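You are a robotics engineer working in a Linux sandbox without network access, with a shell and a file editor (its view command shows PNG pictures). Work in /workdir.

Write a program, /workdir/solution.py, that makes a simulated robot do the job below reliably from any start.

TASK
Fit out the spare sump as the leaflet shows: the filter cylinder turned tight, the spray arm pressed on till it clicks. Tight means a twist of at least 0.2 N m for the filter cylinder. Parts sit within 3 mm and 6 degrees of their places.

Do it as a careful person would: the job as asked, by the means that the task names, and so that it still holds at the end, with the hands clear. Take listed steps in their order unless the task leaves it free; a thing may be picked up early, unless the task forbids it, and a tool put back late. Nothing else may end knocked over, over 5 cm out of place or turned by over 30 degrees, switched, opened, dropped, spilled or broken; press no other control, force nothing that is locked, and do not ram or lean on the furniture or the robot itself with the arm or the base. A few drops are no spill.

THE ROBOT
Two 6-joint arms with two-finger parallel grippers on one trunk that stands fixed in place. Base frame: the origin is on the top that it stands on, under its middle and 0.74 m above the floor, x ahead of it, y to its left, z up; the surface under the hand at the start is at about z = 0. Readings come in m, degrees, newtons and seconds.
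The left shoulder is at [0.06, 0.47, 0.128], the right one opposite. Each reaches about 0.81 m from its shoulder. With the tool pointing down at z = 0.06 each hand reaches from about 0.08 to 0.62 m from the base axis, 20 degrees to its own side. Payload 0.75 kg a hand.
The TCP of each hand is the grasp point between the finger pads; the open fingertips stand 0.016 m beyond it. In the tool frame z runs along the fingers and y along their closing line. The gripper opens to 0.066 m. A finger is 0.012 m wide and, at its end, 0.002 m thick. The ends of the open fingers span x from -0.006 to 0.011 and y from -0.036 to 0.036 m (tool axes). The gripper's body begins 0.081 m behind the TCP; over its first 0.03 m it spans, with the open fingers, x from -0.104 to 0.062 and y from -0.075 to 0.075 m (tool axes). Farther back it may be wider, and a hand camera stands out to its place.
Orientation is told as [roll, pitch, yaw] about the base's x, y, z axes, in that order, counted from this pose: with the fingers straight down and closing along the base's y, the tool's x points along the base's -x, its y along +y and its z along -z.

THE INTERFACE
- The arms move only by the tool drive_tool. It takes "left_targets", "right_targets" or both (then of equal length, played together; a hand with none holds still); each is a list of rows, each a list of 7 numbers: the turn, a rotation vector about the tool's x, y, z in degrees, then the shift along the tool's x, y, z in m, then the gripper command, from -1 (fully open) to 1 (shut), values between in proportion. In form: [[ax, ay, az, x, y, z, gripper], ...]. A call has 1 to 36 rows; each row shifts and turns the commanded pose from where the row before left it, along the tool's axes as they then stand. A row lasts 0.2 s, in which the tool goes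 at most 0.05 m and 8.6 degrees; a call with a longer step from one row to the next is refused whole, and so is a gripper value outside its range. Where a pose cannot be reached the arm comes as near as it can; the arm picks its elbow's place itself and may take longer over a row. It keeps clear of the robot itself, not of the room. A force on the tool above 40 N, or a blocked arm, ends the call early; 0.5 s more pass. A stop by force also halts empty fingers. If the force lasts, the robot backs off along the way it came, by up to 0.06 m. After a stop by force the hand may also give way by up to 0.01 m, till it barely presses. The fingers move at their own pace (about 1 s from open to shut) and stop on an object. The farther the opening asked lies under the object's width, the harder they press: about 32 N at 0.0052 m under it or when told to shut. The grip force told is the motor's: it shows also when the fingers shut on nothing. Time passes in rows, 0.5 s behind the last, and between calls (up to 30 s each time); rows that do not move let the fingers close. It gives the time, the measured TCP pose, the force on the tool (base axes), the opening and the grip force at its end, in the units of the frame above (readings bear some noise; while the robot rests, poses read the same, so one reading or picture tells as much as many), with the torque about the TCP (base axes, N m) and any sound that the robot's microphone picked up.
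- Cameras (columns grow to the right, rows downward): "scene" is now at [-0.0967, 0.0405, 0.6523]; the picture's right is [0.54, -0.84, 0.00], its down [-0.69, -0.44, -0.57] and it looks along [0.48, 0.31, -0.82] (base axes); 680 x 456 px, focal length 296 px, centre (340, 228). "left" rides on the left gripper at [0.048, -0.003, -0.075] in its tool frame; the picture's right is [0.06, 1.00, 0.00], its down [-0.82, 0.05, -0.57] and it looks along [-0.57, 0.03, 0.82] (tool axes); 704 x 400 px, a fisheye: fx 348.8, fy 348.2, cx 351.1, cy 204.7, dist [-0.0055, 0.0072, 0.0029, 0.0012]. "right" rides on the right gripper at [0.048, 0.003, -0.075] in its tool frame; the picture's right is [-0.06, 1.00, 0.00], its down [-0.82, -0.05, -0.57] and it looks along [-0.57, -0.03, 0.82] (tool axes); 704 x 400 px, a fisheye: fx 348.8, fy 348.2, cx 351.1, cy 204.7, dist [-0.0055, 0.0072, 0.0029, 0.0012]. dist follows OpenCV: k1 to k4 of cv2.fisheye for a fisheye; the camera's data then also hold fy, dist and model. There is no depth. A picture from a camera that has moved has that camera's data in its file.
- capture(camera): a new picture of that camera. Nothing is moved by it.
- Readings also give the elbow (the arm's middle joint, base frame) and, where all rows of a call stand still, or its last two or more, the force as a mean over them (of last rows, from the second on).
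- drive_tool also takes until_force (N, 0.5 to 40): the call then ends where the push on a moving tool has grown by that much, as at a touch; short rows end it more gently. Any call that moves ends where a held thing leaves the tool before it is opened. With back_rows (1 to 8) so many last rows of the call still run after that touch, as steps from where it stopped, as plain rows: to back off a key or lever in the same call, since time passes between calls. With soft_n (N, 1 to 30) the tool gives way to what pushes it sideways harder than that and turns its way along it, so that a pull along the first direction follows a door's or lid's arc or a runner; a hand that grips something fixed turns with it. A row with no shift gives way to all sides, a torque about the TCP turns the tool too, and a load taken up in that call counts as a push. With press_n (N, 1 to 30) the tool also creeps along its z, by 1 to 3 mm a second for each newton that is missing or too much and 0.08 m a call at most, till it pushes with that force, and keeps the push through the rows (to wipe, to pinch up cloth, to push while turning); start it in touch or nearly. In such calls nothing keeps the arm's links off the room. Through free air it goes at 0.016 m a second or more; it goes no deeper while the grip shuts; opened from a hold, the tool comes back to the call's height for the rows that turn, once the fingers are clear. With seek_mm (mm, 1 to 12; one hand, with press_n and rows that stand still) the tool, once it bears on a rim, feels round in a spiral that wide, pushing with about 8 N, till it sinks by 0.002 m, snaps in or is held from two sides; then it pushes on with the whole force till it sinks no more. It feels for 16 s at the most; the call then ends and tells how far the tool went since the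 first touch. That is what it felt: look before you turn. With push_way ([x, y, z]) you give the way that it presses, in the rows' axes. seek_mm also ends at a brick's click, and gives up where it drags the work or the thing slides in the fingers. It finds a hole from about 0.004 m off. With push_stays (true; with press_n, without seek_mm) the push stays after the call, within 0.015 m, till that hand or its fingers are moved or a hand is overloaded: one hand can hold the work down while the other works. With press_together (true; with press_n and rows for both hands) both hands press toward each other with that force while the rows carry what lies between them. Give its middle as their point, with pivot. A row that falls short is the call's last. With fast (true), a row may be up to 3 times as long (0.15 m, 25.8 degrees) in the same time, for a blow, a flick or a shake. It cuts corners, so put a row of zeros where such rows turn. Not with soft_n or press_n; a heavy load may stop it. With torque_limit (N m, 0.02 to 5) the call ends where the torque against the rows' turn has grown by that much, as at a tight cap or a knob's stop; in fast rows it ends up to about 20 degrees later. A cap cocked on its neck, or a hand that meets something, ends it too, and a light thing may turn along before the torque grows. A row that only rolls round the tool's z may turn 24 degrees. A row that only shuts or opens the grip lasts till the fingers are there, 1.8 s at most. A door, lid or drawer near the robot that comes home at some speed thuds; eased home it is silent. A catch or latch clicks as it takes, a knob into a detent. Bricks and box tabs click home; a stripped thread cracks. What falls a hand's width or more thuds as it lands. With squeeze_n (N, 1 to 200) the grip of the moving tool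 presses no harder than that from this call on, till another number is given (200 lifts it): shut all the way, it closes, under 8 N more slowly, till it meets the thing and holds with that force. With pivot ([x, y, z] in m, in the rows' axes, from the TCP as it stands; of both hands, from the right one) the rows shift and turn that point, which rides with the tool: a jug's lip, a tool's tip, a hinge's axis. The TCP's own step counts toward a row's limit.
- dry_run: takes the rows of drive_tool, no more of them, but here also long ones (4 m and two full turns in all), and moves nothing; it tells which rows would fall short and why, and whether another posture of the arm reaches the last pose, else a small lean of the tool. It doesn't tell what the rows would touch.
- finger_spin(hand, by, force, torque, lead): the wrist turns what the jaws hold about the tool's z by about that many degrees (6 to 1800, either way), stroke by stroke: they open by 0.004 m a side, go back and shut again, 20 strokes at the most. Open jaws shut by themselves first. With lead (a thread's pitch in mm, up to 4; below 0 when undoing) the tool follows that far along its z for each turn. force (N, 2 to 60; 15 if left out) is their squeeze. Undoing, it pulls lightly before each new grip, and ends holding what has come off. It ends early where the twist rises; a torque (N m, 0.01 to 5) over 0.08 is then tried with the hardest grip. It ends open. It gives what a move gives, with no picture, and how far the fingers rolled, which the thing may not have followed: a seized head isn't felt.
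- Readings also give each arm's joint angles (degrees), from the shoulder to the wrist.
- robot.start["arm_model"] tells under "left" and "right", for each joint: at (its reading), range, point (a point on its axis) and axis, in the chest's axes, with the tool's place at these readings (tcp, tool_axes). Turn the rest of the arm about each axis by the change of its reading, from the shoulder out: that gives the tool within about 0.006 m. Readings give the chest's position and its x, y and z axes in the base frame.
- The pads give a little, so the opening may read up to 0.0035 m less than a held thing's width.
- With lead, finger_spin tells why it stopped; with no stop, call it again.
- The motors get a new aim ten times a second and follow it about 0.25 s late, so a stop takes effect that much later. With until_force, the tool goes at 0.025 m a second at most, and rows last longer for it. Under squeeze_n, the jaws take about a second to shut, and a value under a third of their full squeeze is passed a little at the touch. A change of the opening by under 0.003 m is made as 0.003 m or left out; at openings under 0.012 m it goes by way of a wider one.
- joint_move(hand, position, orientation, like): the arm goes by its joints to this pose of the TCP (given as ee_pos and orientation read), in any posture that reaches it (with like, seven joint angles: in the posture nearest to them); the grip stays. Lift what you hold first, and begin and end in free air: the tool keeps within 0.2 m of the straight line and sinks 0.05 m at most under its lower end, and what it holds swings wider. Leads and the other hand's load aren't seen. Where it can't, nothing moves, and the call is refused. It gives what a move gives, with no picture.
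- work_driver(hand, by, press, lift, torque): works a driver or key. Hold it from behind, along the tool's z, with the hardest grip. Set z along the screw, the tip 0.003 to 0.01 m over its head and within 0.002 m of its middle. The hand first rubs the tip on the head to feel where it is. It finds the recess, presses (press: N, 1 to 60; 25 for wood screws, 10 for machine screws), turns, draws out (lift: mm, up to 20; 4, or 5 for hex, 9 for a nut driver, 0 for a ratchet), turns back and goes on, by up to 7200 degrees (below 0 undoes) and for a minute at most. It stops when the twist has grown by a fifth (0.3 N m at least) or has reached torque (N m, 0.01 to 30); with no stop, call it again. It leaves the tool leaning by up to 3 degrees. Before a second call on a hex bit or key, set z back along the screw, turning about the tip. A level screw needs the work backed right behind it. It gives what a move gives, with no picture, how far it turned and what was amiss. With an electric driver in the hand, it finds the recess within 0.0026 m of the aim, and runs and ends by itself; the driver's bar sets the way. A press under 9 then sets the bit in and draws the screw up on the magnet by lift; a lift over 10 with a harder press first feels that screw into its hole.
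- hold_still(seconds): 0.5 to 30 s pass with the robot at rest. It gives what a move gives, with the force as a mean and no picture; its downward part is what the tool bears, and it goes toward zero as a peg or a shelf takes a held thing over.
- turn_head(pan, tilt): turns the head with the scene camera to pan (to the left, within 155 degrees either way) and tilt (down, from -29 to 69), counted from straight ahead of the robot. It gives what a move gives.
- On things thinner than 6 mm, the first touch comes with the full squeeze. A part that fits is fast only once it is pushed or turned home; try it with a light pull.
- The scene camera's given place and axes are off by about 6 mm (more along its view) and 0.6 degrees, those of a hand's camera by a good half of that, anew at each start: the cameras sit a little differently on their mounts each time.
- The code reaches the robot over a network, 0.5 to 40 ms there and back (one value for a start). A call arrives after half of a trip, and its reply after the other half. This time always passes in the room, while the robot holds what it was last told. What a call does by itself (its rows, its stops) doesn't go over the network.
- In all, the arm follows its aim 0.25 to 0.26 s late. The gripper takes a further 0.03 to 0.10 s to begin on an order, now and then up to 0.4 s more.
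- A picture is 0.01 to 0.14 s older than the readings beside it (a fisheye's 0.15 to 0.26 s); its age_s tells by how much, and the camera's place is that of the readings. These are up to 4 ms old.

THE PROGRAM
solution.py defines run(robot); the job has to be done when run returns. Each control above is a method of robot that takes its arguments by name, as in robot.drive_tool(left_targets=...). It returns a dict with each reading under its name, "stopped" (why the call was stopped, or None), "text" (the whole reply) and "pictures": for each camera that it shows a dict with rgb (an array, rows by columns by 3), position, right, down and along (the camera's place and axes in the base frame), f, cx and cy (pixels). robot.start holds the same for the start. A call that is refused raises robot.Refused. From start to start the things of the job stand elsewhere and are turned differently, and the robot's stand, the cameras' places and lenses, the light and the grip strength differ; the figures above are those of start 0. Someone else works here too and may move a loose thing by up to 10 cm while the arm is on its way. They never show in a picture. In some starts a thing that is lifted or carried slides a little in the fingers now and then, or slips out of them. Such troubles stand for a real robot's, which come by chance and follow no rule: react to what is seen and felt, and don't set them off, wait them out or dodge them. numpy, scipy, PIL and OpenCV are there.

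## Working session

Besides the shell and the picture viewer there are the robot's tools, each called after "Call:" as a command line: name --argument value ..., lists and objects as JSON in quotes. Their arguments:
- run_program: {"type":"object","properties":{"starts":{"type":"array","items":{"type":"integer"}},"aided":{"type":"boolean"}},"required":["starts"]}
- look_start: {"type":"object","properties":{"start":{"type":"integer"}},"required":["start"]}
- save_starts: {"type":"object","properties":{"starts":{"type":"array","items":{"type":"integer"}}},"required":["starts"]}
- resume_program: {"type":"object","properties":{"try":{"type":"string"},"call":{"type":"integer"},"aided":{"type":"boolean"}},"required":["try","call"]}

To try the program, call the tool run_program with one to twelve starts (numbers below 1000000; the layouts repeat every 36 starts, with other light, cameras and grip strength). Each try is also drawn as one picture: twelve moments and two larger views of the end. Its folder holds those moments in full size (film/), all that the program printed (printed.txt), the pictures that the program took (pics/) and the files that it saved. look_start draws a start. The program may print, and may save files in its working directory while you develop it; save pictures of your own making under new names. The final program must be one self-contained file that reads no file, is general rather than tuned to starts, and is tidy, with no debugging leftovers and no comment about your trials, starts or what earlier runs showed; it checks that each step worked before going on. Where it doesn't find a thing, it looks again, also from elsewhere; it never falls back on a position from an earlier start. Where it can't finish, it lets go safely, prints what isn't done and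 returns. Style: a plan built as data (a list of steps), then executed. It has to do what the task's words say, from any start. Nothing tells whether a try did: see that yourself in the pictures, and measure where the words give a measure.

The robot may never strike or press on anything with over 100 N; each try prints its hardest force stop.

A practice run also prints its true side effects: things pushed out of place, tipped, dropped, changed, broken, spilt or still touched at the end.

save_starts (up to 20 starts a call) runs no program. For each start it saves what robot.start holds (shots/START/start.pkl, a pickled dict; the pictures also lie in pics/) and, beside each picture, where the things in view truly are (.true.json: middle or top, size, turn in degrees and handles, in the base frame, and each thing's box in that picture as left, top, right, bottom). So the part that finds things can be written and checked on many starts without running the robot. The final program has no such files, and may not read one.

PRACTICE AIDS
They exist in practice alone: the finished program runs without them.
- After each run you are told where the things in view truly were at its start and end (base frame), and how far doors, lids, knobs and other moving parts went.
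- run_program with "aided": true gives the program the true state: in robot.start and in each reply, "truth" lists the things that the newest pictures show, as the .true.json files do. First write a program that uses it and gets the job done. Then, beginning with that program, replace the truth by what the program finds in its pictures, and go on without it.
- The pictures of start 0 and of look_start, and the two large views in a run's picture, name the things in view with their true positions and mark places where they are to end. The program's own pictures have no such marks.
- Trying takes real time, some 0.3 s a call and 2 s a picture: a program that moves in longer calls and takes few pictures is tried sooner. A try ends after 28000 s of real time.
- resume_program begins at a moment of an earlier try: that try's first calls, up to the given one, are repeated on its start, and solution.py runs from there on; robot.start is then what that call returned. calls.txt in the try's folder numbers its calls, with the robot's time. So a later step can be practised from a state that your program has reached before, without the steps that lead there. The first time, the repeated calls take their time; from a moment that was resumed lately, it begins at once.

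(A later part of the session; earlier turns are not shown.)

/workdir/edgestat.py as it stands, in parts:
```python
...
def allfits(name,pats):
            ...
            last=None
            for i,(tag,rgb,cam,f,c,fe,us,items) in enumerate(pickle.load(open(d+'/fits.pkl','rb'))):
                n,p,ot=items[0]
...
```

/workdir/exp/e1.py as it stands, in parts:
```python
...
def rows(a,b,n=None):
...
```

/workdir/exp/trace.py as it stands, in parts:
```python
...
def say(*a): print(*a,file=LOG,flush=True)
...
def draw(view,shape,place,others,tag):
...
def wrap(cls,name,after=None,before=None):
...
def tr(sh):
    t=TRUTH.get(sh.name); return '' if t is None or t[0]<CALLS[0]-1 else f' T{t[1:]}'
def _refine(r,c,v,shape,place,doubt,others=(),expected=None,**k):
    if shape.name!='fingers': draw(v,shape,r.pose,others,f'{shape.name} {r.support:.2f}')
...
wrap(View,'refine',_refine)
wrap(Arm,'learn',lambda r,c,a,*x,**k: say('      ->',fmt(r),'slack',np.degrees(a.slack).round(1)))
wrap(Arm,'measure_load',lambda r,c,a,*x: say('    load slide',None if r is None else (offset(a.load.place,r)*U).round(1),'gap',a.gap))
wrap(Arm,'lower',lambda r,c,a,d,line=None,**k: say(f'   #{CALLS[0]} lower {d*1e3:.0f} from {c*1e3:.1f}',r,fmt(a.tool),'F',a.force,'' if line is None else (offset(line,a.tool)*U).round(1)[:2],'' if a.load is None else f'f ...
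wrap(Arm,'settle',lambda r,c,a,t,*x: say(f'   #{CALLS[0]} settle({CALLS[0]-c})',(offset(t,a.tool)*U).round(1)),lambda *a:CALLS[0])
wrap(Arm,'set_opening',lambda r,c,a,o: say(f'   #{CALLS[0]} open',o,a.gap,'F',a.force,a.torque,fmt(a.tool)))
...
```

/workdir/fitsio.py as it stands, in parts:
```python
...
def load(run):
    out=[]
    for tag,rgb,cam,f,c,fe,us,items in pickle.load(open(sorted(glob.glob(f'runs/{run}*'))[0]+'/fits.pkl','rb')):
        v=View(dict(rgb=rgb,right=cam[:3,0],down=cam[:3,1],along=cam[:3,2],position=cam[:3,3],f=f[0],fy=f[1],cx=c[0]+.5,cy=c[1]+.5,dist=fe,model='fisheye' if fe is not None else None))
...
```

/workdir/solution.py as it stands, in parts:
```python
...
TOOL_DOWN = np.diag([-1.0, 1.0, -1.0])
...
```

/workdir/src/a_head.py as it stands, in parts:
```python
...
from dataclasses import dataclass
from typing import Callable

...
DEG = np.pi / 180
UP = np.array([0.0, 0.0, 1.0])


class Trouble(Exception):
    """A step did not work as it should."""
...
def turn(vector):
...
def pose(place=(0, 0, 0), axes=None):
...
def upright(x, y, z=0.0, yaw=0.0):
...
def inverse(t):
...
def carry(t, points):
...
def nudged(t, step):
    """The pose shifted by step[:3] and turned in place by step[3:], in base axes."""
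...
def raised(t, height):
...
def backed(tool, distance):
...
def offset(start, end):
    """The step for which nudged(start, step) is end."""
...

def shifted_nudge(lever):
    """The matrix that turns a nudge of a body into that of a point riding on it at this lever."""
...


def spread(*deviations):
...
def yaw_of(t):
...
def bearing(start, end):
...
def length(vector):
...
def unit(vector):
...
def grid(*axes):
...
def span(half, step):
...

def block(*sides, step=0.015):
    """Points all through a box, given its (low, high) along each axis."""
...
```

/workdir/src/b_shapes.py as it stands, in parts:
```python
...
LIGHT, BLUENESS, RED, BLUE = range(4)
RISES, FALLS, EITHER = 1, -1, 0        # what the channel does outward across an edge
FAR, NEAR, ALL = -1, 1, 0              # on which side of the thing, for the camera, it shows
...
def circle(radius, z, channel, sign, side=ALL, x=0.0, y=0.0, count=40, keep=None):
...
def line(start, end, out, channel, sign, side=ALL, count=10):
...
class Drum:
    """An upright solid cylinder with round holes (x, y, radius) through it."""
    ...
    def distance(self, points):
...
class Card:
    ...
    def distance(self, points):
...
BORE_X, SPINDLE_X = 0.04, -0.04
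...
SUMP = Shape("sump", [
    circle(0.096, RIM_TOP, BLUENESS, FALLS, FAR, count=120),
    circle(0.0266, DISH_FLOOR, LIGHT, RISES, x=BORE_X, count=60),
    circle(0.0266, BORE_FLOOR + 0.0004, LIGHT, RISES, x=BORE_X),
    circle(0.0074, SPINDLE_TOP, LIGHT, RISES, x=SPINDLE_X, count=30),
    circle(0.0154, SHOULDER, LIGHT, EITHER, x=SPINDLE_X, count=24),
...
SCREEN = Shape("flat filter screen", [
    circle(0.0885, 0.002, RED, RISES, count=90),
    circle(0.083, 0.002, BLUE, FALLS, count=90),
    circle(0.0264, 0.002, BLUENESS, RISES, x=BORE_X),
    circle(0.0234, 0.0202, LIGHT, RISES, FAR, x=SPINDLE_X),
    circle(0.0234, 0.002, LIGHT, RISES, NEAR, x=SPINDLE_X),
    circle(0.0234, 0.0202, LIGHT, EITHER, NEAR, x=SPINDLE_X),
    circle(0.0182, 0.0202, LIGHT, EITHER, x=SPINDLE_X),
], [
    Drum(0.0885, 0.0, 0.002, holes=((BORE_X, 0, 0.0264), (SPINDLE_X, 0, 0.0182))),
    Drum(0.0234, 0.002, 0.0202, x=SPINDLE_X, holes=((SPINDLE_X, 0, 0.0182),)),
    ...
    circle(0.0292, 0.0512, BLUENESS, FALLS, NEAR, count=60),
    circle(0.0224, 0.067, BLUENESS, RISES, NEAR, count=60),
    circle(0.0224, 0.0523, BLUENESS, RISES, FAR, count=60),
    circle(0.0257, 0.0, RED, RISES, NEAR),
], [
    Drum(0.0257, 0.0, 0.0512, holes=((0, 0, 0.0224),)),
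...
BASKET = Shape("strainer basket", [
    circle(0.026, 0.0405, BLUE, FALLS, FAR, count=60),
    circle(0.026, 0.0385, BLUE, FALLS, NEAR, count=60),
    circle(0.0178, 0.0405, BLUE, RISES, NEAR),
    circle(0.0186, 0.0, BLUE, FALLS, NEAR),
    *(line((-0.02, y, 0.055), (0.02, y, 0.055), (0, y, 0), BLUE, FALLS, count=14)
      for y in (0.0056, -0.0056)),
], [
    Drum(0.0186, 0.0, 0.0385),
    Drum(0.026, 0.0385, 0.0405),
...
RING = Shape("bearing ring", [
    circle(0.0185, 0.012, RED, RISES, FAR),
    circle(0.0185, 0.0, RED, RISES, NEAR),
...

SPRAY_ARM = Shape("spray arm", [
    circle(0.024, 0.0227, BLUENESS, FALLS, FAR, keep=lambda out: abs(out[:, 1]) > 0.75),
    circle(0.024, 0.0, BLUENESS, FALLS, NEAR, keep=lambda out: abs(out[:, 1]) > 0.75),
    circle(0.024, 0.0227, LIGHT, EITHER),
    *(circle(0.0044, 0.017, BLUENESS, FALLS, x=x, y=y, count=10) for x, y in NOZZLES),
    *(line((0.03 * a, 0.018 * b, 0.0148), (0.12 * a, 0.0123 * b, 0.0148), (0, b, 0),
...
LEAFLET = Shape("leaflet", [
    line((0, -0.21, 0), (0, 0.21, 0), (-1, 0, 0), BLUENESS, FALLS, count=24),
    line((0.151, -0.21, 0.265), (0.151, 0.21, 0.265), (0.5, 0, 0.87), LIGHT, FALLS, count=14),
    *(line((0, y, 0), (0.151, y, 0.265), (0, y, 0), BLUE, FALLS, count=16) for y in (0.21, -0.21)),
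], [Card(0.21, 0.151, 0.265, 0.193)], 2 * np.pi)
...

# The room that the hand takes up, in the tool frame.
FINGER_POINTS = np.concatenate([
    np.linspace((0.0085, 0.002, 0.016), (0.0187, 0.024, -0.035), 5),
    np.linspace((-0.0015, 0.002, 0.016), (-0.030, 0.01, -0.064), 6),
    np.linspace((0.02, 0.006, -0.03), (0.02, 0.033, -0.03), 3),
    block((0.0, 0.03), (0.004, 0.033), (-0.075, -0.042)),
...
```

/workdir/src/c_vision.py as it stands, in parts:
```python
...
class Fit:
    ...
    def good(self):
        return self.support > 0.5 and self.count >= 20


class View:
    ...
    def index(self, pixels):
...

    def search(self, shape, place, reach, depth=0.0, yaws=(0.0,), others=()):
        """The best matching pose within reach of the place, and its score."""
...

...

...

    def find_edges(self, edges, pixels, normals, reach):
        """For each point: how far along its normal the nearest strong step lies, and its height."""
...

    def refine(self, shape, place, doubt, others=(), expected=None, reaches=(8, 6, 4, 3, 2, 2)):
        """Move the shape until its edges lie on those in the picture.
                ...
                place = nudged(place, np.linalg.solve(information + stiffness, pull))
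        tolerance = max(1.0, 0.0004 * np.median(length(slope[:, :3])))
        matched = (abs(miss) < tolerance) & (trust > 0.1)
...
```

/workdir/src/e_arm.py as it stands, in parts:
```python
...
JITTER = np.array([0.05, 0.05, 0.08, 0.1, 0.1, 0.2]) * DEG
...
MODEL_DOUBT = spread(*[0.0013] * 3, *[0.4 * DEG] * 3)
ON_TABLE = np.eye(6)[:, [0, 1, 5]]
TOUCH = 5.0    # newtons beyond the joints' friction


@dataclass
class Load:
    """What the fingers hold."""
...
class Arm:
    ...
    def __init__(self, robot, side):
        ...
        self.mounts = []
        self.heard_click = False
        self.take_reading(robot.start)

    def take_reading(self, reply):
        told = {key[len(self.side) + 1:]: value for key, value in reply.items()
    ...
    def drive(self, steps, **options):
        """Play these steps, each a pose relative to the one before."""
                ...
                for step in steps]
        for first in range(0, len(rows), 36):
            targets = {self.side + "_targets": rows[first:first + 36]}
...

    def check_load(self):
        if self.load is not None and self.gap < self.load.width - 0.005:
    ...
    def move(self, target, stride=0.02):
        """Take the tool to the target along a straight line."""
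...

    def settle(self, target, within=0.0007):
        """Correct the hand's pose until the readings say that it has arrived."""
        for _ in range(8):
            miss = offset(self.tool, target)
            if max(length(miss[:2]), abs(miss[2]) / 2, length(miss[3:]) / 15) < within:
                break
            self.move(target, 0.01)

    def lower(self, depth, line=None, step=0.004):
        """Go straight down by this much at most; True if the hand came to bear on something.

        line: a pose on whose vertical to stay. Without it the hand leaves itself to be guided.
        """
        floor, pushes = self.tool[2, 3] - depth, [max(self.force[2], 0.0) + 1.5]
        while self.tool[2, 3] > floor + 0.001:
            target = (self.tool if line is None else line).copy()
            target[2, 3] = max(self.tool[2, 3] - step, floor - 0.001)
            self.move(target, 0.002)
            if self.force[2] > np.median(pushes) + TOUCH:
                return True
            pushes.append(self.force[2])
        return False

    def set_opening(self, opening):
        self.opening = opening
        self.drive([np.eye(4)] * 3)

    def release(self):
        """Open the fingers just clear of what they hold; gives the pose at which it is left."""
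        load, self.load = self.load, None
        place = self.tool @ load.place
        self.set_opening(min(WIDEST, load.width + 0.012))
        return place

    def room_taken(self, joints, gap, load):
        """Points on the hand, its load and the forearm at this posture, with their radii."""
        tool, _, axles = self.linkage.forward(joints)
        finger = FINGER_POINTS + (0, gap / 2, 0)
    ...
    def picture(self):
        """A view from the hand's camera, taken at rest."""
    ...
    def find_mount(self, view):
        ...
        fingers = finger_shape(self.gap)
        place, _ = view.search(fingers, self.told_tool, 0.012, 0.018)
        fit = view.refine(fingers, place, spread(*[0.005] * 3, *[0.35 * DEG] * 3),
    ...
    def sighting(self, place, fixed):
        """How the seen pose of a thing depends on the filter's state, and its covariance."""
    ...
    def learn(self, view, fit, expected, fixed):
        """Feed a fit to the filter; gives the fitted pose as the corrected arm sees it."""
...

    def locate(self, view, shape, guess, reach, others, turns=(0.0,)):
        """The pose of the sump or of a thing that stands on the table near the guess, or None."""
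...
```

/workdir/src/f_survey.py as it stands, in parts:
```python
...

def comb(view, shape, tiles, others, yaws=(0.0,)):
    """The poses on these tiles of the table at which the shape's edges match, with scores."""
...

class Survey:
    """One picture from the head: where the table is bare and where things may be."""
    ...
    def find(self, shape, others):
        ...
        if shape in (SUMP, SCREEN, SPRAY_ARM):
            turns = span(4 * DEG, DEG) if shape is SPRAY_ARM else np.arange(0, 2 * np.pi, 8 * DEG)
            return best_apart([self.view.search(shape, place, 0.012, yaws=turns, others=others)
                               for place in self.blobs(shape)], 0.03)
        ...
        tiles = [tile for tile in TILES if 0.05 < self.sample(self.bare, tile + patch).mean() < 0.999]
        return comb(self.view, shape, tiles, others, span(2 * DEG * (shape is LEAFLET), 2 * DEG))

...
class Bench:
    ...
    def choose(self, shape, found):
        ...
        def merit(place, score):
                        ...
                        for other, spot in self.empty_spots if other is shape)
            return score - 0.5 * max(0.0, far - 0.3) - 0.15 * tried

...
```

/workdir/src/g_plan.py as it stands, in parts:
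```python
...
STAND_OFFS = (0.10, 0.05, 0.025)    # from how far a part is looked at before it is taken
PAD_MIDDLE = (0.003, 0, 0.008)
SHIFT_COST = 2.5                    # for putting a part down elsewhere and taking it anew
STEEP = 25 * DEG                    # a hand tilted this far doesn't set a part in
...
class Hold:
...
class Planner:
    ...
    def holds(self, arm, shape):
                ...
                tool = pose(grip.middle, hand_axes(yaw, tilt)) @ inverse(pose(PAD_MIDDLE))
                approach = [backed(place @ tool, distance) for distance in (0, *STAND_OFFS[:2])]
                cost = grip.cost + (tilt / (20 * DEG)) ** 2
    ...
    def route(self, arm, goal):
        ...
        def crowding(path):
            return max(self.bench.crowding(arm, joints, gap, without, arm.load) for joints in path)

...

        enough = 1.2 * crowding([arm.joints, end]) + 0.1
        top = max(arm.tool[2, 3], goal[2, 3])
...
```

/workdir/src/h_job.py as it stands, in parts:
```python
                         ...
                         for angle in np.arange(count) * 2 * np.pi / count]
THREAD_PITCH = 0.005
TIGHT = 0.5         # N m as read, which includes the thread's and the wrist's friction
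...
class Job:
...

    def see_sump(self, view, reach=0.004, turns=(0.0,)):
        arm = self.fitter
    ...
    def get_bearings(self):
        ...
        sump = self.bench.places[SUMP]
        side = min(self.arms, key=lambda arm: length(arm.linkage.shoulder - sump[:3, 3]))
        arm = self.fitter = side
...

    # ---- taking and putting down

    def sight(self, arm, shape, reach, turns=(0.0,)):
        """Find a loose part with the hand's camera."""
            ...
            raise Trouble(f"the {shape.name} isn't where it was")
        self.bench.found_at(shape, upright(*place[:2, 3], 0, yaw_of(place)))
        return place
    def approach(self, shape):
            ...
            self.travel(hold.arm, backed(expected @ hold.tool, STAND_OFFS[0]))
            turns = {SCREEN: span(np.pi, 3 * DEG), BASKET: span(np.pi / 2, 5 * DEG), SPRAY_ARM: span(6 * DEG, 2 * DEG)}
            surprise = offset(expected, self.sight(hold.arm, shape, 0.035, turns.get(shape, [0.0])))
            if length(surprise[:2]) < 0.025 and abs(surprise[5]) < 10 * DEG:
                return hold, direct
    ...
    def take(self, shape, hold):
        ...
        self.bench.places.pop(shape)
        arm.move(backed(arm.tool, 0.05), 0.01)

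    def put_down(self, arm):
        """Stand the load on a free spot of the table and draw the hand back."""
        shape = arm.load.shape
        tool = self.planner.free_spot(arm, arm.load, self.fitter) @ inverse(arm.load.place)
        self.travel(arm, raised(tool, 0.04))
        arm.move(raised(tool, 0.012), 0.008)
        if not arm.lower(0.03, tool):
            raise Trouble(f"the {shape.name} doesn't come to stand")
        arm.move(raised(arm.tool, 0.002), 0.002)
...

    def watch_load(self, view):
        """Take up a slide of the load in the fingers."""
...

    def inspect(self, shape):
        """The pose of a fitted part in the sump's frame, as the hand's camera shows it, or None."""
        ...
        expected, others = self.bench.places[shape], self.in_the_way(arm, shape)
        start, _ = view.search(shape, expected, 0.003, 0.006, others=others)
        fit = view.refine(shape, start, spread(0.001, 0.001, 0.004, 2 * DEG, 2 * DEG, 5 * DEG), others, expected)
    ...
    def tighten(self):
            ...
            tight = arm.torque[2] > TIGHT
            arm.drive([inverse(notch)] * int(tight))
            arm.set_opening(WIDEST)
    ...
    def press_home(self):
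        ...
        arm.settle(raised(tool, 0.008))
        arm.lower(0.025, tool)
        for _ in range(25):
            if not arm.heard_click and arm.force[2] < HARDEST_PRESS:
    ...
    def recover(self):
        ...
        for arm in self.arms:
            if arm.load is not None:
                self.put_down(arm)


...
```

```bash
cd /workdir && python3 - <<'E'
def sub(p,a,b,cnt=1):
    s=open(p).read(); assert a in s,(p,a); open(p,'w').write(s.replace(a,b))
def cut(p,a,b,new):
    s=open(p).read(); i=s.index(a); j=s.index(b,i) if b else len(s); open(p,'w').write(s[:i]+new+s[j:])
p='src/b_shapes.py'
sub(p,"""    circle(0.0264, 0.002, BLUENESS, RISES, x=BORE_X),
    circle(0.0234, 0.0202, LIGHT, RISES, FAR, x=SPINDLE_X),
    circle(0.0234, 0.002, LIGHT, RISES, NEAR, x=SPINDLE_X),
    circle(0.0234, 0.0202, LIGHT, EITHER, NEAR, x=SPINDLE_X),
""","""    circle(0.0267, 0.002, BLUENESS, RISES, x=BORE_X),
    circle(0.0234, 0.0202, LIGHT, RISES, FAR, x=SPINDLE_X),
""")
sub(p,"holes=((BORE_X, 0, 0.0264), (SPINDLE_X, 0, 0.0182))","holes=((BORE_X, 0, 0.0267), (SPINDLE_X, 0, 0.0182))")
sub(p,"""    circle(0.0224, 0.067, BLUENESS, RISES, NEAR, count=60),
    circle(0.0224, 0.0523, BLUENESS, RISES, FAR, count=60),
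    circle(0.0257, 0.0, RED, RISES, NEAR),
""","""    circle(0.0223, 0.067, BLUE, RISES, count=60),
    circle(0.0226, 0.0518, RED, FALLS, FAR),
    circle(0.0225, 0.0067, RED, RISES, FAR, count=60),
""")
sub(p,"""    circle(0.0178, 0.0405, BLUE, RISES, NEAR),
    circle(0.0186, 0.0, BLUE, FALLS, NEAR),
    *(line((-0.02, y, 0.055), (0.02, y, 0.055), (0, y, 0), BLUE, FALLS, count=14)
      for y in (0.0056, -0.0056)),
], [
    Drum(0.0186, 0.0, 0.0385),""","""    circle(0.0176, 0.0405, BLUE, RISES),
    circle(0.0191, 0.0, BLUE, FALLS, NEAR, count=60),
    *(line((-0.02, y, 0.055), (0.02, y, 0.055), (0, y, 0), BLUE, FALLS, count=14)
      for y in (0.0058, -0.0058)),
    *(line((x, -0.005, 0.055), (x, 0.005, 0.055), (x, 0, 0), BLUE, FALLS, FAR, count=6)
      for x in (0.0198, -0.0198)),
], [
    Drum(0.0191, 0.0, 0.0385),""")
cut(p,'    circle(0.0185, 0.012, RED, RISES, FAR),','SPRAY_ARM = ',"""    circle(0.0187, 0.012, RED, RISES, FAR, count=50),
    circle(0.0187, 0.0, RED, RISES, NEAR, count=50),
    circle(0.0116, 0.012, RED, FALLS, NEAR, count=24),
    circle(0.0118, 0.0, RED, FALLS, FAR, count=24),
], [Drum(0.0187, 0.0, 0.012, holes=((0, 0, 0.0116),))])

""")
sub(p,"\n\n\n\n# The room","\n\n# The room")

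p='src/a_head.py'
sub(p,"def block(",'''def yawings(half, step):
    """Turns about the vertical, as rotation vectors."""
    return UP * span(half, step)[:, None]


def block(''')

p='src/c_vision.py'
sub(p,"@dataclass\nclass Fit:","UNTURNED = np.zeros((1, 3))\n\n\n@dataclass\nclass Fit:")
cut(p,"    def search(","    def find_edges",'''    def search(self, shape, place, reach, depth=0.0, turns=UNTURNED, others=()):
        """For each turn the best matching pose within reach and its score, the very best first."""
        middle = carry(place, UP * shape.height / 2)
        sight = middle - self.camera[:3, 3]
        stride = length(sight) / self.focal[0] * (1.2 if self.fisheye is None else 4)
        across = unit(np.cross(sight, self.camera[:3, 0]))
        axes = np.array([unit(np.cross(across, sight)), across, unit(sight)]) if depth else np.eye(3)
        shifts = grid(span(reach, stride), span(reach, stride), span(depth, 0.006)) @ axes
        found = []
        for axes in turn(turns):
            turned = pose(middle, axes) @ pose(-middle) @ place
            scores = self.scores(shape, turned, shifts, others)
            found.append((pose(shifts[scores.argmax()]) @ turned, scores.max()))
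        return sorted(found, key=lambda item: -item[1])

''')
sub(p,"max(1.0, 0.0004 *","max(1.0, 0.0005 *")
sub(p,"self.support > 0.5 and","self.support > 0.45 and")

p='src/f_survey.py'
cut(p,"def comb(","class Survey",'''def comb(view, shape, tiles, others, turns=UNTURNED):
    """The poses on these tiles of the table at which the shape's edges match, with scores."""
    rough = [view.search(shape, pose(tile), TILE / 2, turns=turns)[0] for tile in tiles]
    turns = yawings(np.pi / 2, 10 * DEG) if shape is BASKET else UNTURNED
    return best_apart([view.search(shape, place, 0.006, turns=turns, others=others)[0]
                       for place, _ in best_apart(rough, 0.01)[:16]], max(0.02, shape.radius))


''')
sub(p,"span(4 * DEG, DEG) if shape is SPRAY_ARM else np.arange(0, 2 * np.pi, 8 * DEG)","yawings(4 * DEG, DEG) if shape is SPRAY_ARM else yawings(np.pi, 6 * DEG)")
sub(p,"0.012, yaws=turns, others=others)","0.012, turns=turns, others=others)[0]")
sub(p,"span(2 * DEG * (shape is LEAFLET), 2 * DEG))","yawings(2 * DEG * (shape is LEAFLET), 2 * DEG))")
sub(p,"            return score - 0.5 * max(0.0, far - 0.3) - 0.15 * tried","""            inside = any(other.distance(spot, place[None, :3, 3] + UP * 0.005) < 0.008
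                         for other, spot in self.things())
            return score - 0.5 * max(0.0, far - 0.3) - 0.15 * tried - inside""")

p='src/e_arm.py'
sub(p,"TOUCH = 5.0 ","TOUCH = 4.5 ")
sub(p,"        self.take_reading(robot.start)\n","        self.take_reading(robot.start)\n        self.aim = self.told_tool    # the commanded pose\n")
cut(p,"        for first in range(0, len(rows), 36):","    def check_load",'''        self.aim = reduce(np.matmul, steps, self.aim)
        for first in range(0, len(rows), 36):
            targets = {self.side + "_targets": rows[first:first + 36]}
            self.take_reading(self.robot.drive_tool(**targets, **options))
            if self.reply["stopped"]:
                self.aim, self.heading = self.told_tool, np.zeros(6)
                break
        self.check_load()
        if self.reply["stopped"] and not options:
            raise Trouble(f"the {self.side} arm was stopped ({self.reply['stopped']})")

''')
cut(p,"    def settle(","    def set_opening",'''    def settle(self, target, within=0.0007):
        """Correct the hand's pose until the readings say that it has arrived."""
        for _ in range(8):
            miss = offset(self.tool, target)
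            if max(length(miss[:2]), abs(miss[2]) / 2, length(miss[3:]) / 15) < within:
                return
            if length(self.force) > STRAINED:
                raise Trouble(f"something is in the {self.side} hand's way")
            self.move(target, 0.01)

    def lower(self, line, floor, step=0.004, leeway=0.0):
        """Go down the vertical of this pose to the floor; True if the hand bears on something first.

        leeway: how far it lets itself be led off the line.
        """
        for _ in range(int((self.tool[2, 3] - floor) / step * 2) + 4):
            aside = (self.tool[:3, 3] - line[:3, 3]) * (1, 1, 0)
            target = pose(aside * min(1.0, leeway / (length(aside) + 1e-9))) @ line
            target[2, 3] = max(self.tool[2, 3] - step, floor - 0.001)
            self.move(target, 0.002)
            if self.force[2] > np.median(self.drags[-9:]) + TOUCH or length(self.force) > STRAINED:
                return True
            self.drags.append(self.force[2])
            if self.tool[2, 3] < floor:
                return False
        return True

    def go_back(self, aim):
        """Return to a pose that was commanded before, which also takes all strain off the arm."""
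        way = offset(np.eye(4), inverse(self.aim) @ aim)
        count = int(max(length(way[:3]) / 0.005, length(way[3:]) / (3 * DEG))) + 1
        poses = [nudged(np.eye(4), way * share) for share in np.linspace(0, 1, count + 1)]
        before = self.joints
        self.drive([inverse(first) @ second for first, second in zip(poses, poses[1:])])
        self.heading = np.where(abs(self.joints - before) > JITTER, np.sign(self.joints - before), 0)

''')
sub(p,"TOUCH = 4.5 ","STRAINED = 22.0\nTOUCH = 4.5 ")
sub(p,"        self.heard_click = False\n","        self.drags = [1.5] * 5    # upward forces that were read on the way down through free air\n        self.heard_click = False\n")
sub(p,"        place, _ = view.search(fingers, self.told_tool, 0.012, 0.018)","        place, _ = view.search(fingers, self.told_tool, 0.012, 0.018)[0]")
cut(p,"    def locate(",None,'''    def locate(self, view, shape, guess, reach, others, turns=UNTURNED):
        """The pose of the sump or of a thing that rests on the table near the guess, or None."""
        fixed = shape is SUMP
        blur = np.sqrt(self.sighting(guess, fixed)[1][2, 2])
        fits = []
        for start, _ in view.search(shape, guess, reach, 2 * blur * (blur > 0.003), turns, others)[:5]:
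            expected = guess if fixed else slid(guess, start)
            doubt = self.sighting(expected, fixed)[1]
            fits.append((view.refine(shape, start, doubt, others, expected), expected))
        fit, expected = max(fits, key=lambda item: item[0].count)
        if not fit.good:
            return None
        place = self.learn(view, fit, expected, fixed)
        if not shape.period:
            place = place @ upright(0, 0, 0, -yaw_of(inverse(guess) @ place))
        return place

    def measure_load(self, view, others):
        """Where the load sits in the tool frame, as far as it can slide between flat pads."""
        shape, tool = self.load.shape, self.tool
        expected = tool @ self.load.place
        to_base = shifted_nudge(expected[:3, 3] - carry(tool, PAD_MIDDLE)) @ np.kron(np.eye(2), tool[:3, :3])
        doubt = to_base @ spread(0.003, 0.0005, 0.003, 0.5 * DEG, 6 * DEG, DEG) @ to_base.T
        swings = tool[:3, 1] * span(30 * DEG, 5 * DEG)[:, None]
        starts = [expected] + [start for start, _ in view.search(shape, expected, 0.016, 0.006, swings, others)[:3]]
        fits = [view.refine(shape, start, doubt, others, expected) for start in starts]
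        fit = max(fits, key=lambda fit: fit.count * (1.15 if fit is fits[0] else 1))
        return inverse(tool) @ fit.pose if fit.good else None
''')
sub(p,"STRAINED = 22.0","PAD_MIDDLE = (0.003, 0, 0.008)\nSTRAINED = 22.0")
sub(p,"ON_TABLE = np.eye(6)[:, [0, 1, 5]]\n","")
p='src/a_head.py'
sub(p,"from typing","from functools import reduce\nfrom typing")
sub(p,"UP = np.array([0.0, 0.0, 1.0])\n","UP = np.array([0.0, 0.0, 1.0])\nON_TABLE = np.eye(6)[:, [0, 1, 5]]    # the nudges that keep a thing resting as it does\n")
sub(p,"def shifted_nudge(",'''def slid(start, end):
    """The pose nearest to the end that sliding on the table leads to from the start."""
    axes = end[:3, :3] @ start[:3, :3].T
    yaw = np.arctan2(axes[1, 0] - axes[0, 1], axes[0, 0] + axes[1, 1])
    return nudged(start, ON_TABLE @ np.r_[end[:2, 3] - start[:2, 3], yaw])


def shifted_nudge(''')

p='src/g_plan.py'
sub(p,"PAD_MIDDLE = (0.003, 0, 0.008)\n","")
sub(p,"            return max(self.bench.crowding(arm, joints, gap, without, arm.load) for joints in path)","            return sum(self.bench.crowding(arm, joints, gap, without, arm.load) for joints in path)")
sub(p,"enough = 1.2 * crowding([arm.joints, end]) + 0.1","enough = min(1.5 * crowding([arm.joints, end]), 1.0) + 0.3")
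sub(p,"approach = [backed(place @ tool, distance) for distance in (0, *STAND_OFFS[:2])]","approach = [backed(place @ tool, distance) for distance in (0, *STAND_OFFS[:2])]")

p='src/h_job.py'
cut(p,"PECKS = ","THREAD_PITCH","""PECKS = [radius * np.array([np.cos(angle), np.sin(angle), 0])
         for radius, count in ((0.0, 2), (0.001, 5), (0.002, 7))
         for angle in np.arange(count) * 4 * np.pi / count]
""")
sub(p,"def see_sump(self, view, reach=0.004, turns=(0.0,)):","def see_sump(self, view, reach=0.004, turns=UNTURNED):")
sub(p,"def sight(self, arm, shape, reach, turns=(0.0,)):","def sight(self, arm, shape, reach, turns=UNTURNED):")
cut(p,"        side = min(self.arms","    # ---- taking",'''        arm = self.fitter = min(self.arms, key=lambda arm: length(arm.linkage.shoulder - sump[:3, 3]))
        arm.sump = sump
        ahead = bearing(arm.linkage.shoulder, sump[:3, 3])
        turns = grid(span(3 * DEG, 3 * DEG), span(3 * DEG, 3 * DEG), span(8 * DEG, 4 * DEG))
        for aside, height, reach in ((0, 0.22, 0.04), (55, 0.2, 0.015), (-55, 0.19, 0.008)):
            yaw = ahead + aside * DEG
            self.travel(arm, upright(*arm.sump[:2, 3], height, yaw) @ pose((-0.04, 0, 0), TOOL_DOWN))
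            if self.see_sump(arm.picture(), reach, turns) is None:
                raise Trouble("the hand's camera doesn't show the sump")
            turns = turns / 2

''')
sub(p,"self.bench.found_at(shape, upright(*place[:2, 3], 0, yaw_of(place)))","self.bench.found_at(shape, slid(guess, place))")
sub(p,"""            turns = {SCREEN: span(np.pi, 3 * DEG), BASKET: span(np.pi / 2, 5 * DEG), SPRAY_ARM: span(6 * DEG, 2 * DEG)}
            surprise = offset(expected, self.sight(hold.arm, shape, 0.035, turns.get(shape, [0.0])))
""","""            turns = yawings(*{SCREEN: (np.pi, 4 * DEG), BASKET: (np.pi / 2, 10 * DEG),
                              SPRAY_ARM: (8 * DEG, 2 * DEG)}.get(shape, (0, 1)))
            surprise = offset(expected, self.sight(hold.arm, shape, 0.035, turns))
""")
sub(p,"        arm.move(backed(arm.tool, 0.05), 0.01)\n\n    def put_down","        arm.move(raised(arm.tool, 0.05), 0.01)\n\n    def put_down")
sub(p,"""        tool = self.planner.free_spot(arm, arm.load, self.fitter) @ inverse(arm.load.place)
        self.travel(arm, raised(tool, 0.04))
        arm.move(raised(tool, 0.012), 0.008)
        if not arm.lower(0.03, tool):
""","""        spot = self.planner.free_spot(arm, arm.load, self.fitter)
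        self.travel(arm, raised(spot, 0.04) @ inverse(arm.load.place))
        self.watch_load(arm, arm.picture())
        tool = spot @ inverse(arm.load.place)
        arm.move(raised(tool, 0.014), 0.008)
        if not arm.lower(tool, tool[2, 3] - 0.015, 0.003, 0.002):
""")
cut(p,"    def watch_load(","    def inspect(",'''    def watch_load(self, arm, view):
        """Take up a slide of the load in the fingers."""
        seen = arm.measure_load(view, self.in_the_way(arm, arm.load.shape))
        if seen is not None:
            slide = offset(arm.load.place, seen)
            arm.load.place = nudged(arm.load.place, slide * (0.3 if length(slide[:3]) < 0.001 else 1.0))

    def set_in(self):
        """Lower the held part into its seat, feeling round for the way in if it catches."""
        arm, part = self.fitter, PARTS[self.fitter.load.shape]
        self.bench.found_at(SUMP, arm.sump)
        seat = part.seat @ upright(0, 0, 0, self.planner.seating(arm, arm.load)[0])
        sump = arm.sump

        def tool_at(height, aside=0.0):
            """The hand's pose that holds the part's foot this high over the sump's foot."""
            return pose(aside) @ raised(sump @ seat, height - seat[2, 3]) @ inverse(arm.load.place)

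        def look():
            view = arm.picture()
            self.watch_load(arm, view)
            seen = self.see_sump(view)
            return arm.sump if seen is None else seen

        self.travel(arm, tool_at(part.clear + 0.025))
        sump = look()
        arm.move(tool_at(part.clear + 0.01), 0.006)
        if part.clear > part.mouth + 0.01:
            sump = look()
            arm.settle(tool_at(part.clear + 0.006), 0.001)
            if arm.lower(tool_at(part.mouth), tool_at(part.mouth + 0.01)[2, 3], 0.006):
                raise Trouble(f"the {part.shape.name} catches on the spindle")
        for aside in PECKS:
            sump = look()
            arm.settle(tool_at(part.mouth + 0.006, aside))
            above = arm.aim
            if not arm.lower(tool_at(part.mouth, aside), tool_at(part.mouth - 0.004)[2, 3], 0.0025):
                arm.lower(tool_at(part.mouth, aside), tool_at(seat[2, 3] - 0.008)[2, 3], leeway=0.0015)
            if arm.tool[2, 3] < tool_at(seat[2, 3] + part.play)[2, 3]:
                arm.move(raised(arm.tool, 0.0015), 0.002)
                return
            arm.go_back(raised(above, 0.003))
        raise Trouble(f"the {part.shape.name} doesn't go in")

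''')
sub(p,"start, _ = view.search(shape, expected, 0.003, 0.006, others=others)","start, _ = view.search(shape, expected, 0.003, 0.006, others=others)[0]")
sub(p,"        arm.lower(0.025, tool)\n","        arm.lower(tool, tool[2, 3] - 0.015, 0.003)\n")
sub(p,"""            if arm.load is not None:
                self.put_down(arm)""","""            if arm.load is not None:
                arm.move(raised(arm.tool, max(0.0, 0.2 - arm.tool[2, 3])), 0.008)
                self.put_down(arm)""")
sub(p,"""        arm.drive([inverse(notch)] * int(tight))""","""        arm.drive([inverse(notch)] * int(tight))""")

p='exp/trace.py'
cut(p,"wrap(Arm,'lower'","wrap(Arm,'settle'","""ZS=[]
def _low0(a,*x,**k): ZS.clear(); return a.tool[2,3]
wrap(Arm,'move',lambda r,c,a,*x,**k: ZS.append(f'{a.tool[2,3]*1e3:.0f}:{a.force[2]:.0f}'))
wrap(Arm,'lower',lambda r,c,a,line,floor,*x,**k: say(f'   #{CALLS[0]} lower {c*1e3:.0f}>{floor*1e3:.0f}',r,' '.join(ZS[-5:]),'F',a.force,'off',(offset(line,a.tool)*U).round(1)[:2],'' if a.load is None else f'foot {(a.tool@a.load.place)[2,3]*1e3:.1f}',tr(a.load.shape) if a.load else ''),_low0)
""")
cut(p,"def _refine(","wrap(Arm,'learn'","""PEND=[]
def _refine(r,c,v,shape,place,doubt,others=(),expected=None,**k): PEND.append((r,v,shape,place,doubt,others,expected,v.camera.copy()))
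def flush(*a,**k):
    if not PEND: return
    r,v,shape,place,doubt,others,expected,cam=max(PEND,key=lambda x:x[0].count*(1.15 if x is PEND[0] else 1)); PEND.clear()
    if shape.name!='fingers': draw(v,shape,r.pose,others,f'{shape.name} {r.support:.2f}'); FITS[-1]+=((expected,doubt),)
    if shape.name!='fingers' or r.support<.8: say(f'    d{NPIC[0]-1} #{CALLS[0]} {shape.name[-8:]} {r.support:.2f} n{r.count}',(offset(place if expected is None else expected,r.pose)*U).round(1),tr(shape))
wrap(View,'refine',_refine)
wrap(Arm,'learn',None,flush)
for n in ('locate','measure_load','find_mount'): wrap(Arm,n,flush)
wrap(Job,'inspect',flush)
""")
s=open('fitsio.py').read().replace("us,items in","us,items,*rest in"); open('fitsio.py','w').write(s)
s=open('edgestat.py').read().replace("us,items) in","us,items,*rest) in"); open('edgestat.py','w').write(s)
E
python3 mk.py z exp/trace.py; python3 -c "import ast;ast.parse(open('solution.py').read())"; python3 -m pyflakes solution.py 2>&1 | head
```

```text
python3.13: No module named pyflakes
```

Call:
run_program --starts '[0,3,6,11]' --aided true

```text
start 0: the program ran to its end; ended at 473 s after 322 calls; force stops 0; side effects: none; picture: runs/021_start0/film.png
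truly, at the start (base frame, m): flat filter screen middle [0.365, 0.446, 0.011], turned -46.0 degrees; bearing ring middle [0.476, 0.161, 0.006], turned 89.0 degrees; strainer basket middle [0.378, -0.022, 0.028], turned -45.0 degrees; short spray arm middle [0.37, 0.082, 0.013], turned 2.0 degrees; filter cylinder middle [0.479, -0.026, 0.034], turned 172.0 degrees; thumb nut middle [0.26, -0.251, 0.124], turned -90.0 degrees; scrap tray middle [0.26, -0.137, 0.013], turned -92.0 degrees; pump housing middle [0.246, -0.305, 0.111], turned -90.0 degrees; leaflet middle [0.619, 0.235, 0.133], turned -90.0 degrees; thumb nut middle [0.26, -0.359, 0.124], turned -90.0 degrees; leaflet middle [0.514, -0.305, 0.133], turned -90.0 degrees; green handwheel middle [0.32, 0.622, 0.008], turned -56.0 degrees; blue handwheel middle [0.406, 0.622, 0.008], turned -90.0 degrees; red handwheel middle [0.492, 0.622, 0.008], turned -73.0 degrees
truly, at the end (base frame, m): flat filter screen middle [0.32, 0.235, 0.083], turned -91.0 degrees; strainer basket middle [0.32, 0.196, 0.083], turned 90.0 degrees; short spray arm middle [0.32, 0.275, 0.141], turned -91.0 degrees; filter cylinder middle [0.32, 0.195, 0.058], turned 154.0 degrees; thumb nut middle [0.26, -0.359, 0.124], turned -90.0 degrees; scaled impeller middle [0.245, -0.45, 0.012], turned -70.0 degrees; green handwheel middle [0.32, 0.622, 0.008], turned -56.0 degrees; pump housing middle [0.246, -0.305, 0.111], turned -90.0 degrees; chrome cover middle [0.305, 0.707, 0.011], turned 90.0 degrees; blue handwheel middle [0.406, 0.622, 0.008], turned -90.0 degrees; thumb nut middle [0.26, -0.251, 0.124], turned -90.0 degrees; chrome cover middle [0.385, 0.71, 0.011], turned 90.0 degrees; red handwheel middle [0.492,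 0.622, 0.008], turned -73.0 degrees; chrome cover middle [0.465, 0.707, 0.011], turned 90.0 degrees; leaflet middle [0.514, -0.305, 0.133], turned -90.0 degrees; stem cap middle [0.24, 0.865, 0.008], turned 90.0 degrees
Trouble as I try to set the filter cylinder into the bore: the filter cylinder isn't where it was.
The sump is fitted out.

start 3: the program ran to its end; ended at 514 s after 364 calls; force stops 0; side effects: none; picture: runs/021_start3/film.png
truly, at the start (base frame, m): flat filter screen middle [0.372, 0.447, 0.011], turned 175.0 degrees; bearing ring middle [0.355, -0.15, 0.006], turned -166.0 degrees; strainer basket middle [0.339, -0.016, 0.028], turned 159.0 degrees; short spray arm middle [0.322, 0.076, 0.013], turned 5.0 degrees; filter cylinder middle [0.428, -0.01, 0.034], turned -87.0 degrees; thumb nut middle [0.26, -0.251, 0.124], turned -90.0 degrees; scrap tray middle [0.26, -0.137, 0.013], turned -92.0 degrees; pump housing middle [0.246, -0.305, 0.111], turned -90.0 degrees; thumb nut middle [0.26, -0.359, 0.124], turned -90.0 degrees; leaflet middle [0.514, -0.305, 0.133], turned -90.0 degrees; leaflet middle [0.613, 0.209, 0.133], turned -90.0 degrees
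truly, at the end (base frame, m): flat filter screen middle [0.32, 0.236, 0.083], turned -90.0 degrees; strainer basket middle [0.321, 0.195, 0.083], turned -91.0 degrees; short spray arm middle [0.32, 0.275, 0.141], turned 90.0 degrees; filter cylinder middle [0.32, 0.195, 0.058], turned -162.0 degrees; thumb nut middle [0.26, -0.359, 0.124], turned -90.0 degrees; scaled impeller middle [0.245, -0.45, 0.012], turned -70.0 degrees; pump housing middle [0.246, -0.305, 0.111], turned -90.0 degrees; green handwheel middle [0.32, 0.622, 0.008], turned -56.0 degrees; thumb nut middle [0.26, -0.251, 0.124], turned -90.0 degrees; chrome cover middle [0.305, 0.707, 0.011], turned 90.0 degrees; blue handwheel middle [0.406, 0.622, 0.008], turned -90.0 degrees; chrome cover middle [0.385, 0.71, 0.011], turned 90.0 degrees; red handwheel middle [0.492, 0.622, 0.008], turned -73.0 degrees; chrome cover middle [0.465, 0.707, 0.011], turned 90.0 degrees; leaflet middle [0.514, -0.305, 0.133], turned -90.0 degrees; stem cap middle [0.24, 0.865, 0.008], turned 90.0 degrees
Trouble as I try to lay the flat filter screen into the sump: the flat filter screen isn't where it was.
The sump is fitted out.

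start 6: the program ran to its end; ended at 538 s after 352 calls; force stops 0; side effects: none; picture: runs/021_start6/film.png
truly, at the start (base frame, m): flat filter screen middle [0.197, 0.176, 0.011], turned -86.0 degrees; bearing ring middle [0.519, -0.326, 0.006], turned 106.0 degrees; strainer basket middle [0.366, -0.386, 0.028], turned -108.0 degrees; short spray arm middle [0.29, -0.248, 0.013], turned 6.0 degrees; filter cylinder middle [0.449, -0.144, 0.034], turned 122.0 degrees; chrome cover middle [0.385, 0.41, 0.011], turned 90.0 degrees; thumb nut middle [0.26, -0.551, 0.124], turned -90.0 degrees; chrome cover middle [0.465, 0.407, 0.011], turned 90.0 degrees; chrome cover middle [0.305, 0.407, 0.011], turned 90.0 degrees; blue handwheel middle [0.406, 0.322, 0.008], turned -90.0 degrees; leaflet middle [0.514, -0.605, 0.133], turned -90.0 degrees; green handwheel middle [0.32, 0.322, 0.008], turned -56.0 degrees; scrap tray middle [0.26, -0.437, 0.013], turned -92.0 degrees; pump housing middle [0.246, -0.605, 0.111], turned -90.0 degrees; red handwheel middle [0.492, 0.322, 0.008], turned -73.0 degrees; stem cap middle [0.24, 0.565, 0.008], turned 90.0 degrees
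truly, at the end (base frame, m): flat filter screen middle [0.32, -0.065, 0.083], turned -91.0 degrees; strainer basket middle [0.32, -0.106, 0.083], turned -90.0 degrees; short spray arm middle [0.32, -0.025, 0.141], turned 90.0 degrees; filter cylinder middle [0.32, -0.105, 0.058], turned 32.0 degrees; thumb nut middle [0.26, -0.551, 0.124], turned -90.0 degrees; pump housing middle [0.246, -0.605, 0.111], turned -90.0 degrees; thumb nut middle [0.26, -0.659, 0.124], turned -90.0 degrees; new impeller middle [0.26, -0.605, 0.099], turned -90.0 degrees; stem cap middle [0.24, 0.565, 0.008], turned 90.0 degrees; scrap tray middle [0.26, -0.437, 0.013], turned -92.0 degrees; chrome cover middle [0.305, 0.407, 0.011], turned 90.0 degrees; chrome cover middle [0.385, 0.41, 0.011], turned 90.0 degrees; leaflet middle [0.514, -0.605, 0.133], turned -90.0 degrees; scaled impeller middle [0.245, -0.75, 0.012], turned -70.0 degrees; green handwheel middle [0.32, 0.322, 0.008], turned -56.0 degrees; chrome cover middle [0.465, 0.407, 0.011], turned 90.0 degrees
Trouble as I try to lay the flat filter screen into the sump: the flat filter screen isn't where it was.
The sump is fitted out.

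start 11: the program ran to its end; ended at 412 s after 288 calls; force stops 0; side effects: none; picture: runs/021_start11/film.png
truly, at the start (base frame, m): flat filter screen middle [0.33, 0.088, 0.011], turned -62.0 degrees; bearing ring middle [0.258, -0.378, 0.006], turned 155.0 degrees; strainer basket middle [0.373, -0.367, 0.028], turned -52.0 degrees; short spray arm middle [0.271, -0.27, 0.013], turned -4.0 degrees; filter cylinder middle [0.499, -0.37, 0.034], turned -99.0 degrees; stem cap middle [0.24, 0.515, 0.008], turned 90.0 degrees; chrome cover middle [0.305, 0.357, 0.011], turned 90.0 degrees; chrome cover middle [0.385, 0.36, 0.011], turned 90.0 degrees; thumb nut middle [0.26, -0.601, 0.124], turned -90.0 degrees; chrome cover middle [0.465, 0.357, 0.011], turned 90.0 degrees; green handwheel middle [0.32, 0.272, 0.008], turned -56.0 degrees; blue handwheel middle [0.406, 0.272, 0.008], turned -90.0 degrees; scrap tray middle [0.26, -0.487, 0.013], turned -92.0 degrees; leaflet middle [0.618, 0.575, 0.133], turned -90.0 degrees; red handwheel middle [0.492, 0.272, 0.008], turned -73.0 degrees; pump housing middle [0.247, -0.655, 0.111], turned -90.0 degrees
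truly, at the end (base frame, m): flat filter screen middle [0.319, -0.115, 0.083], turned -91.0 degrees; strainer basket middle [0.321, -0.155, 0.083], turned 90.0 degrees; short spray arm middle [0.32, -0.075, 0.141], turned -90.0 degrees; filter cylinder middle [0.32, -0.155, 0.058], turned -75.0 degrees; thumb nut middle [0.26, -0.601, 0.124], turned -90.0 degrees; pump housing middle [0.247, -0.655, 0.111], turned -90.0 degrees; thumb nut middle [0.26, -0.709, 0.124], turned -90.0 degrees; stem cap middle [0.24, 0.515, 0.008], turned 90.0 degrees; scrap tray middle [0.26, -0.487, 0.013], turned -92.0 degrees; chrome cover middle [0.305, 0.357, 0.011], turned 90.0 degrees; leaflet middle [0.514, -0.655, 0.133], turned -90.0 degrees; chrome cover middle [0.385, 0.36, 0.011], turned 90.0 degrees; scaled impeller middle [0.245, -0.8, 0.012], turned -70.0 degrees; chrome cover middle [0.465, 0.357, 0.011], turned 90.0 degrees; green handwheel middle [0.32, 0.272, 0.008], turned -56.0 degrees; leaflet middle [0.618, 0.575, 0.133], turned -90.0 degrees
Trouble as I try to set the strainer basket into the cylinder: the strainer basket isn't where it was.
The sump is fitted out.
```

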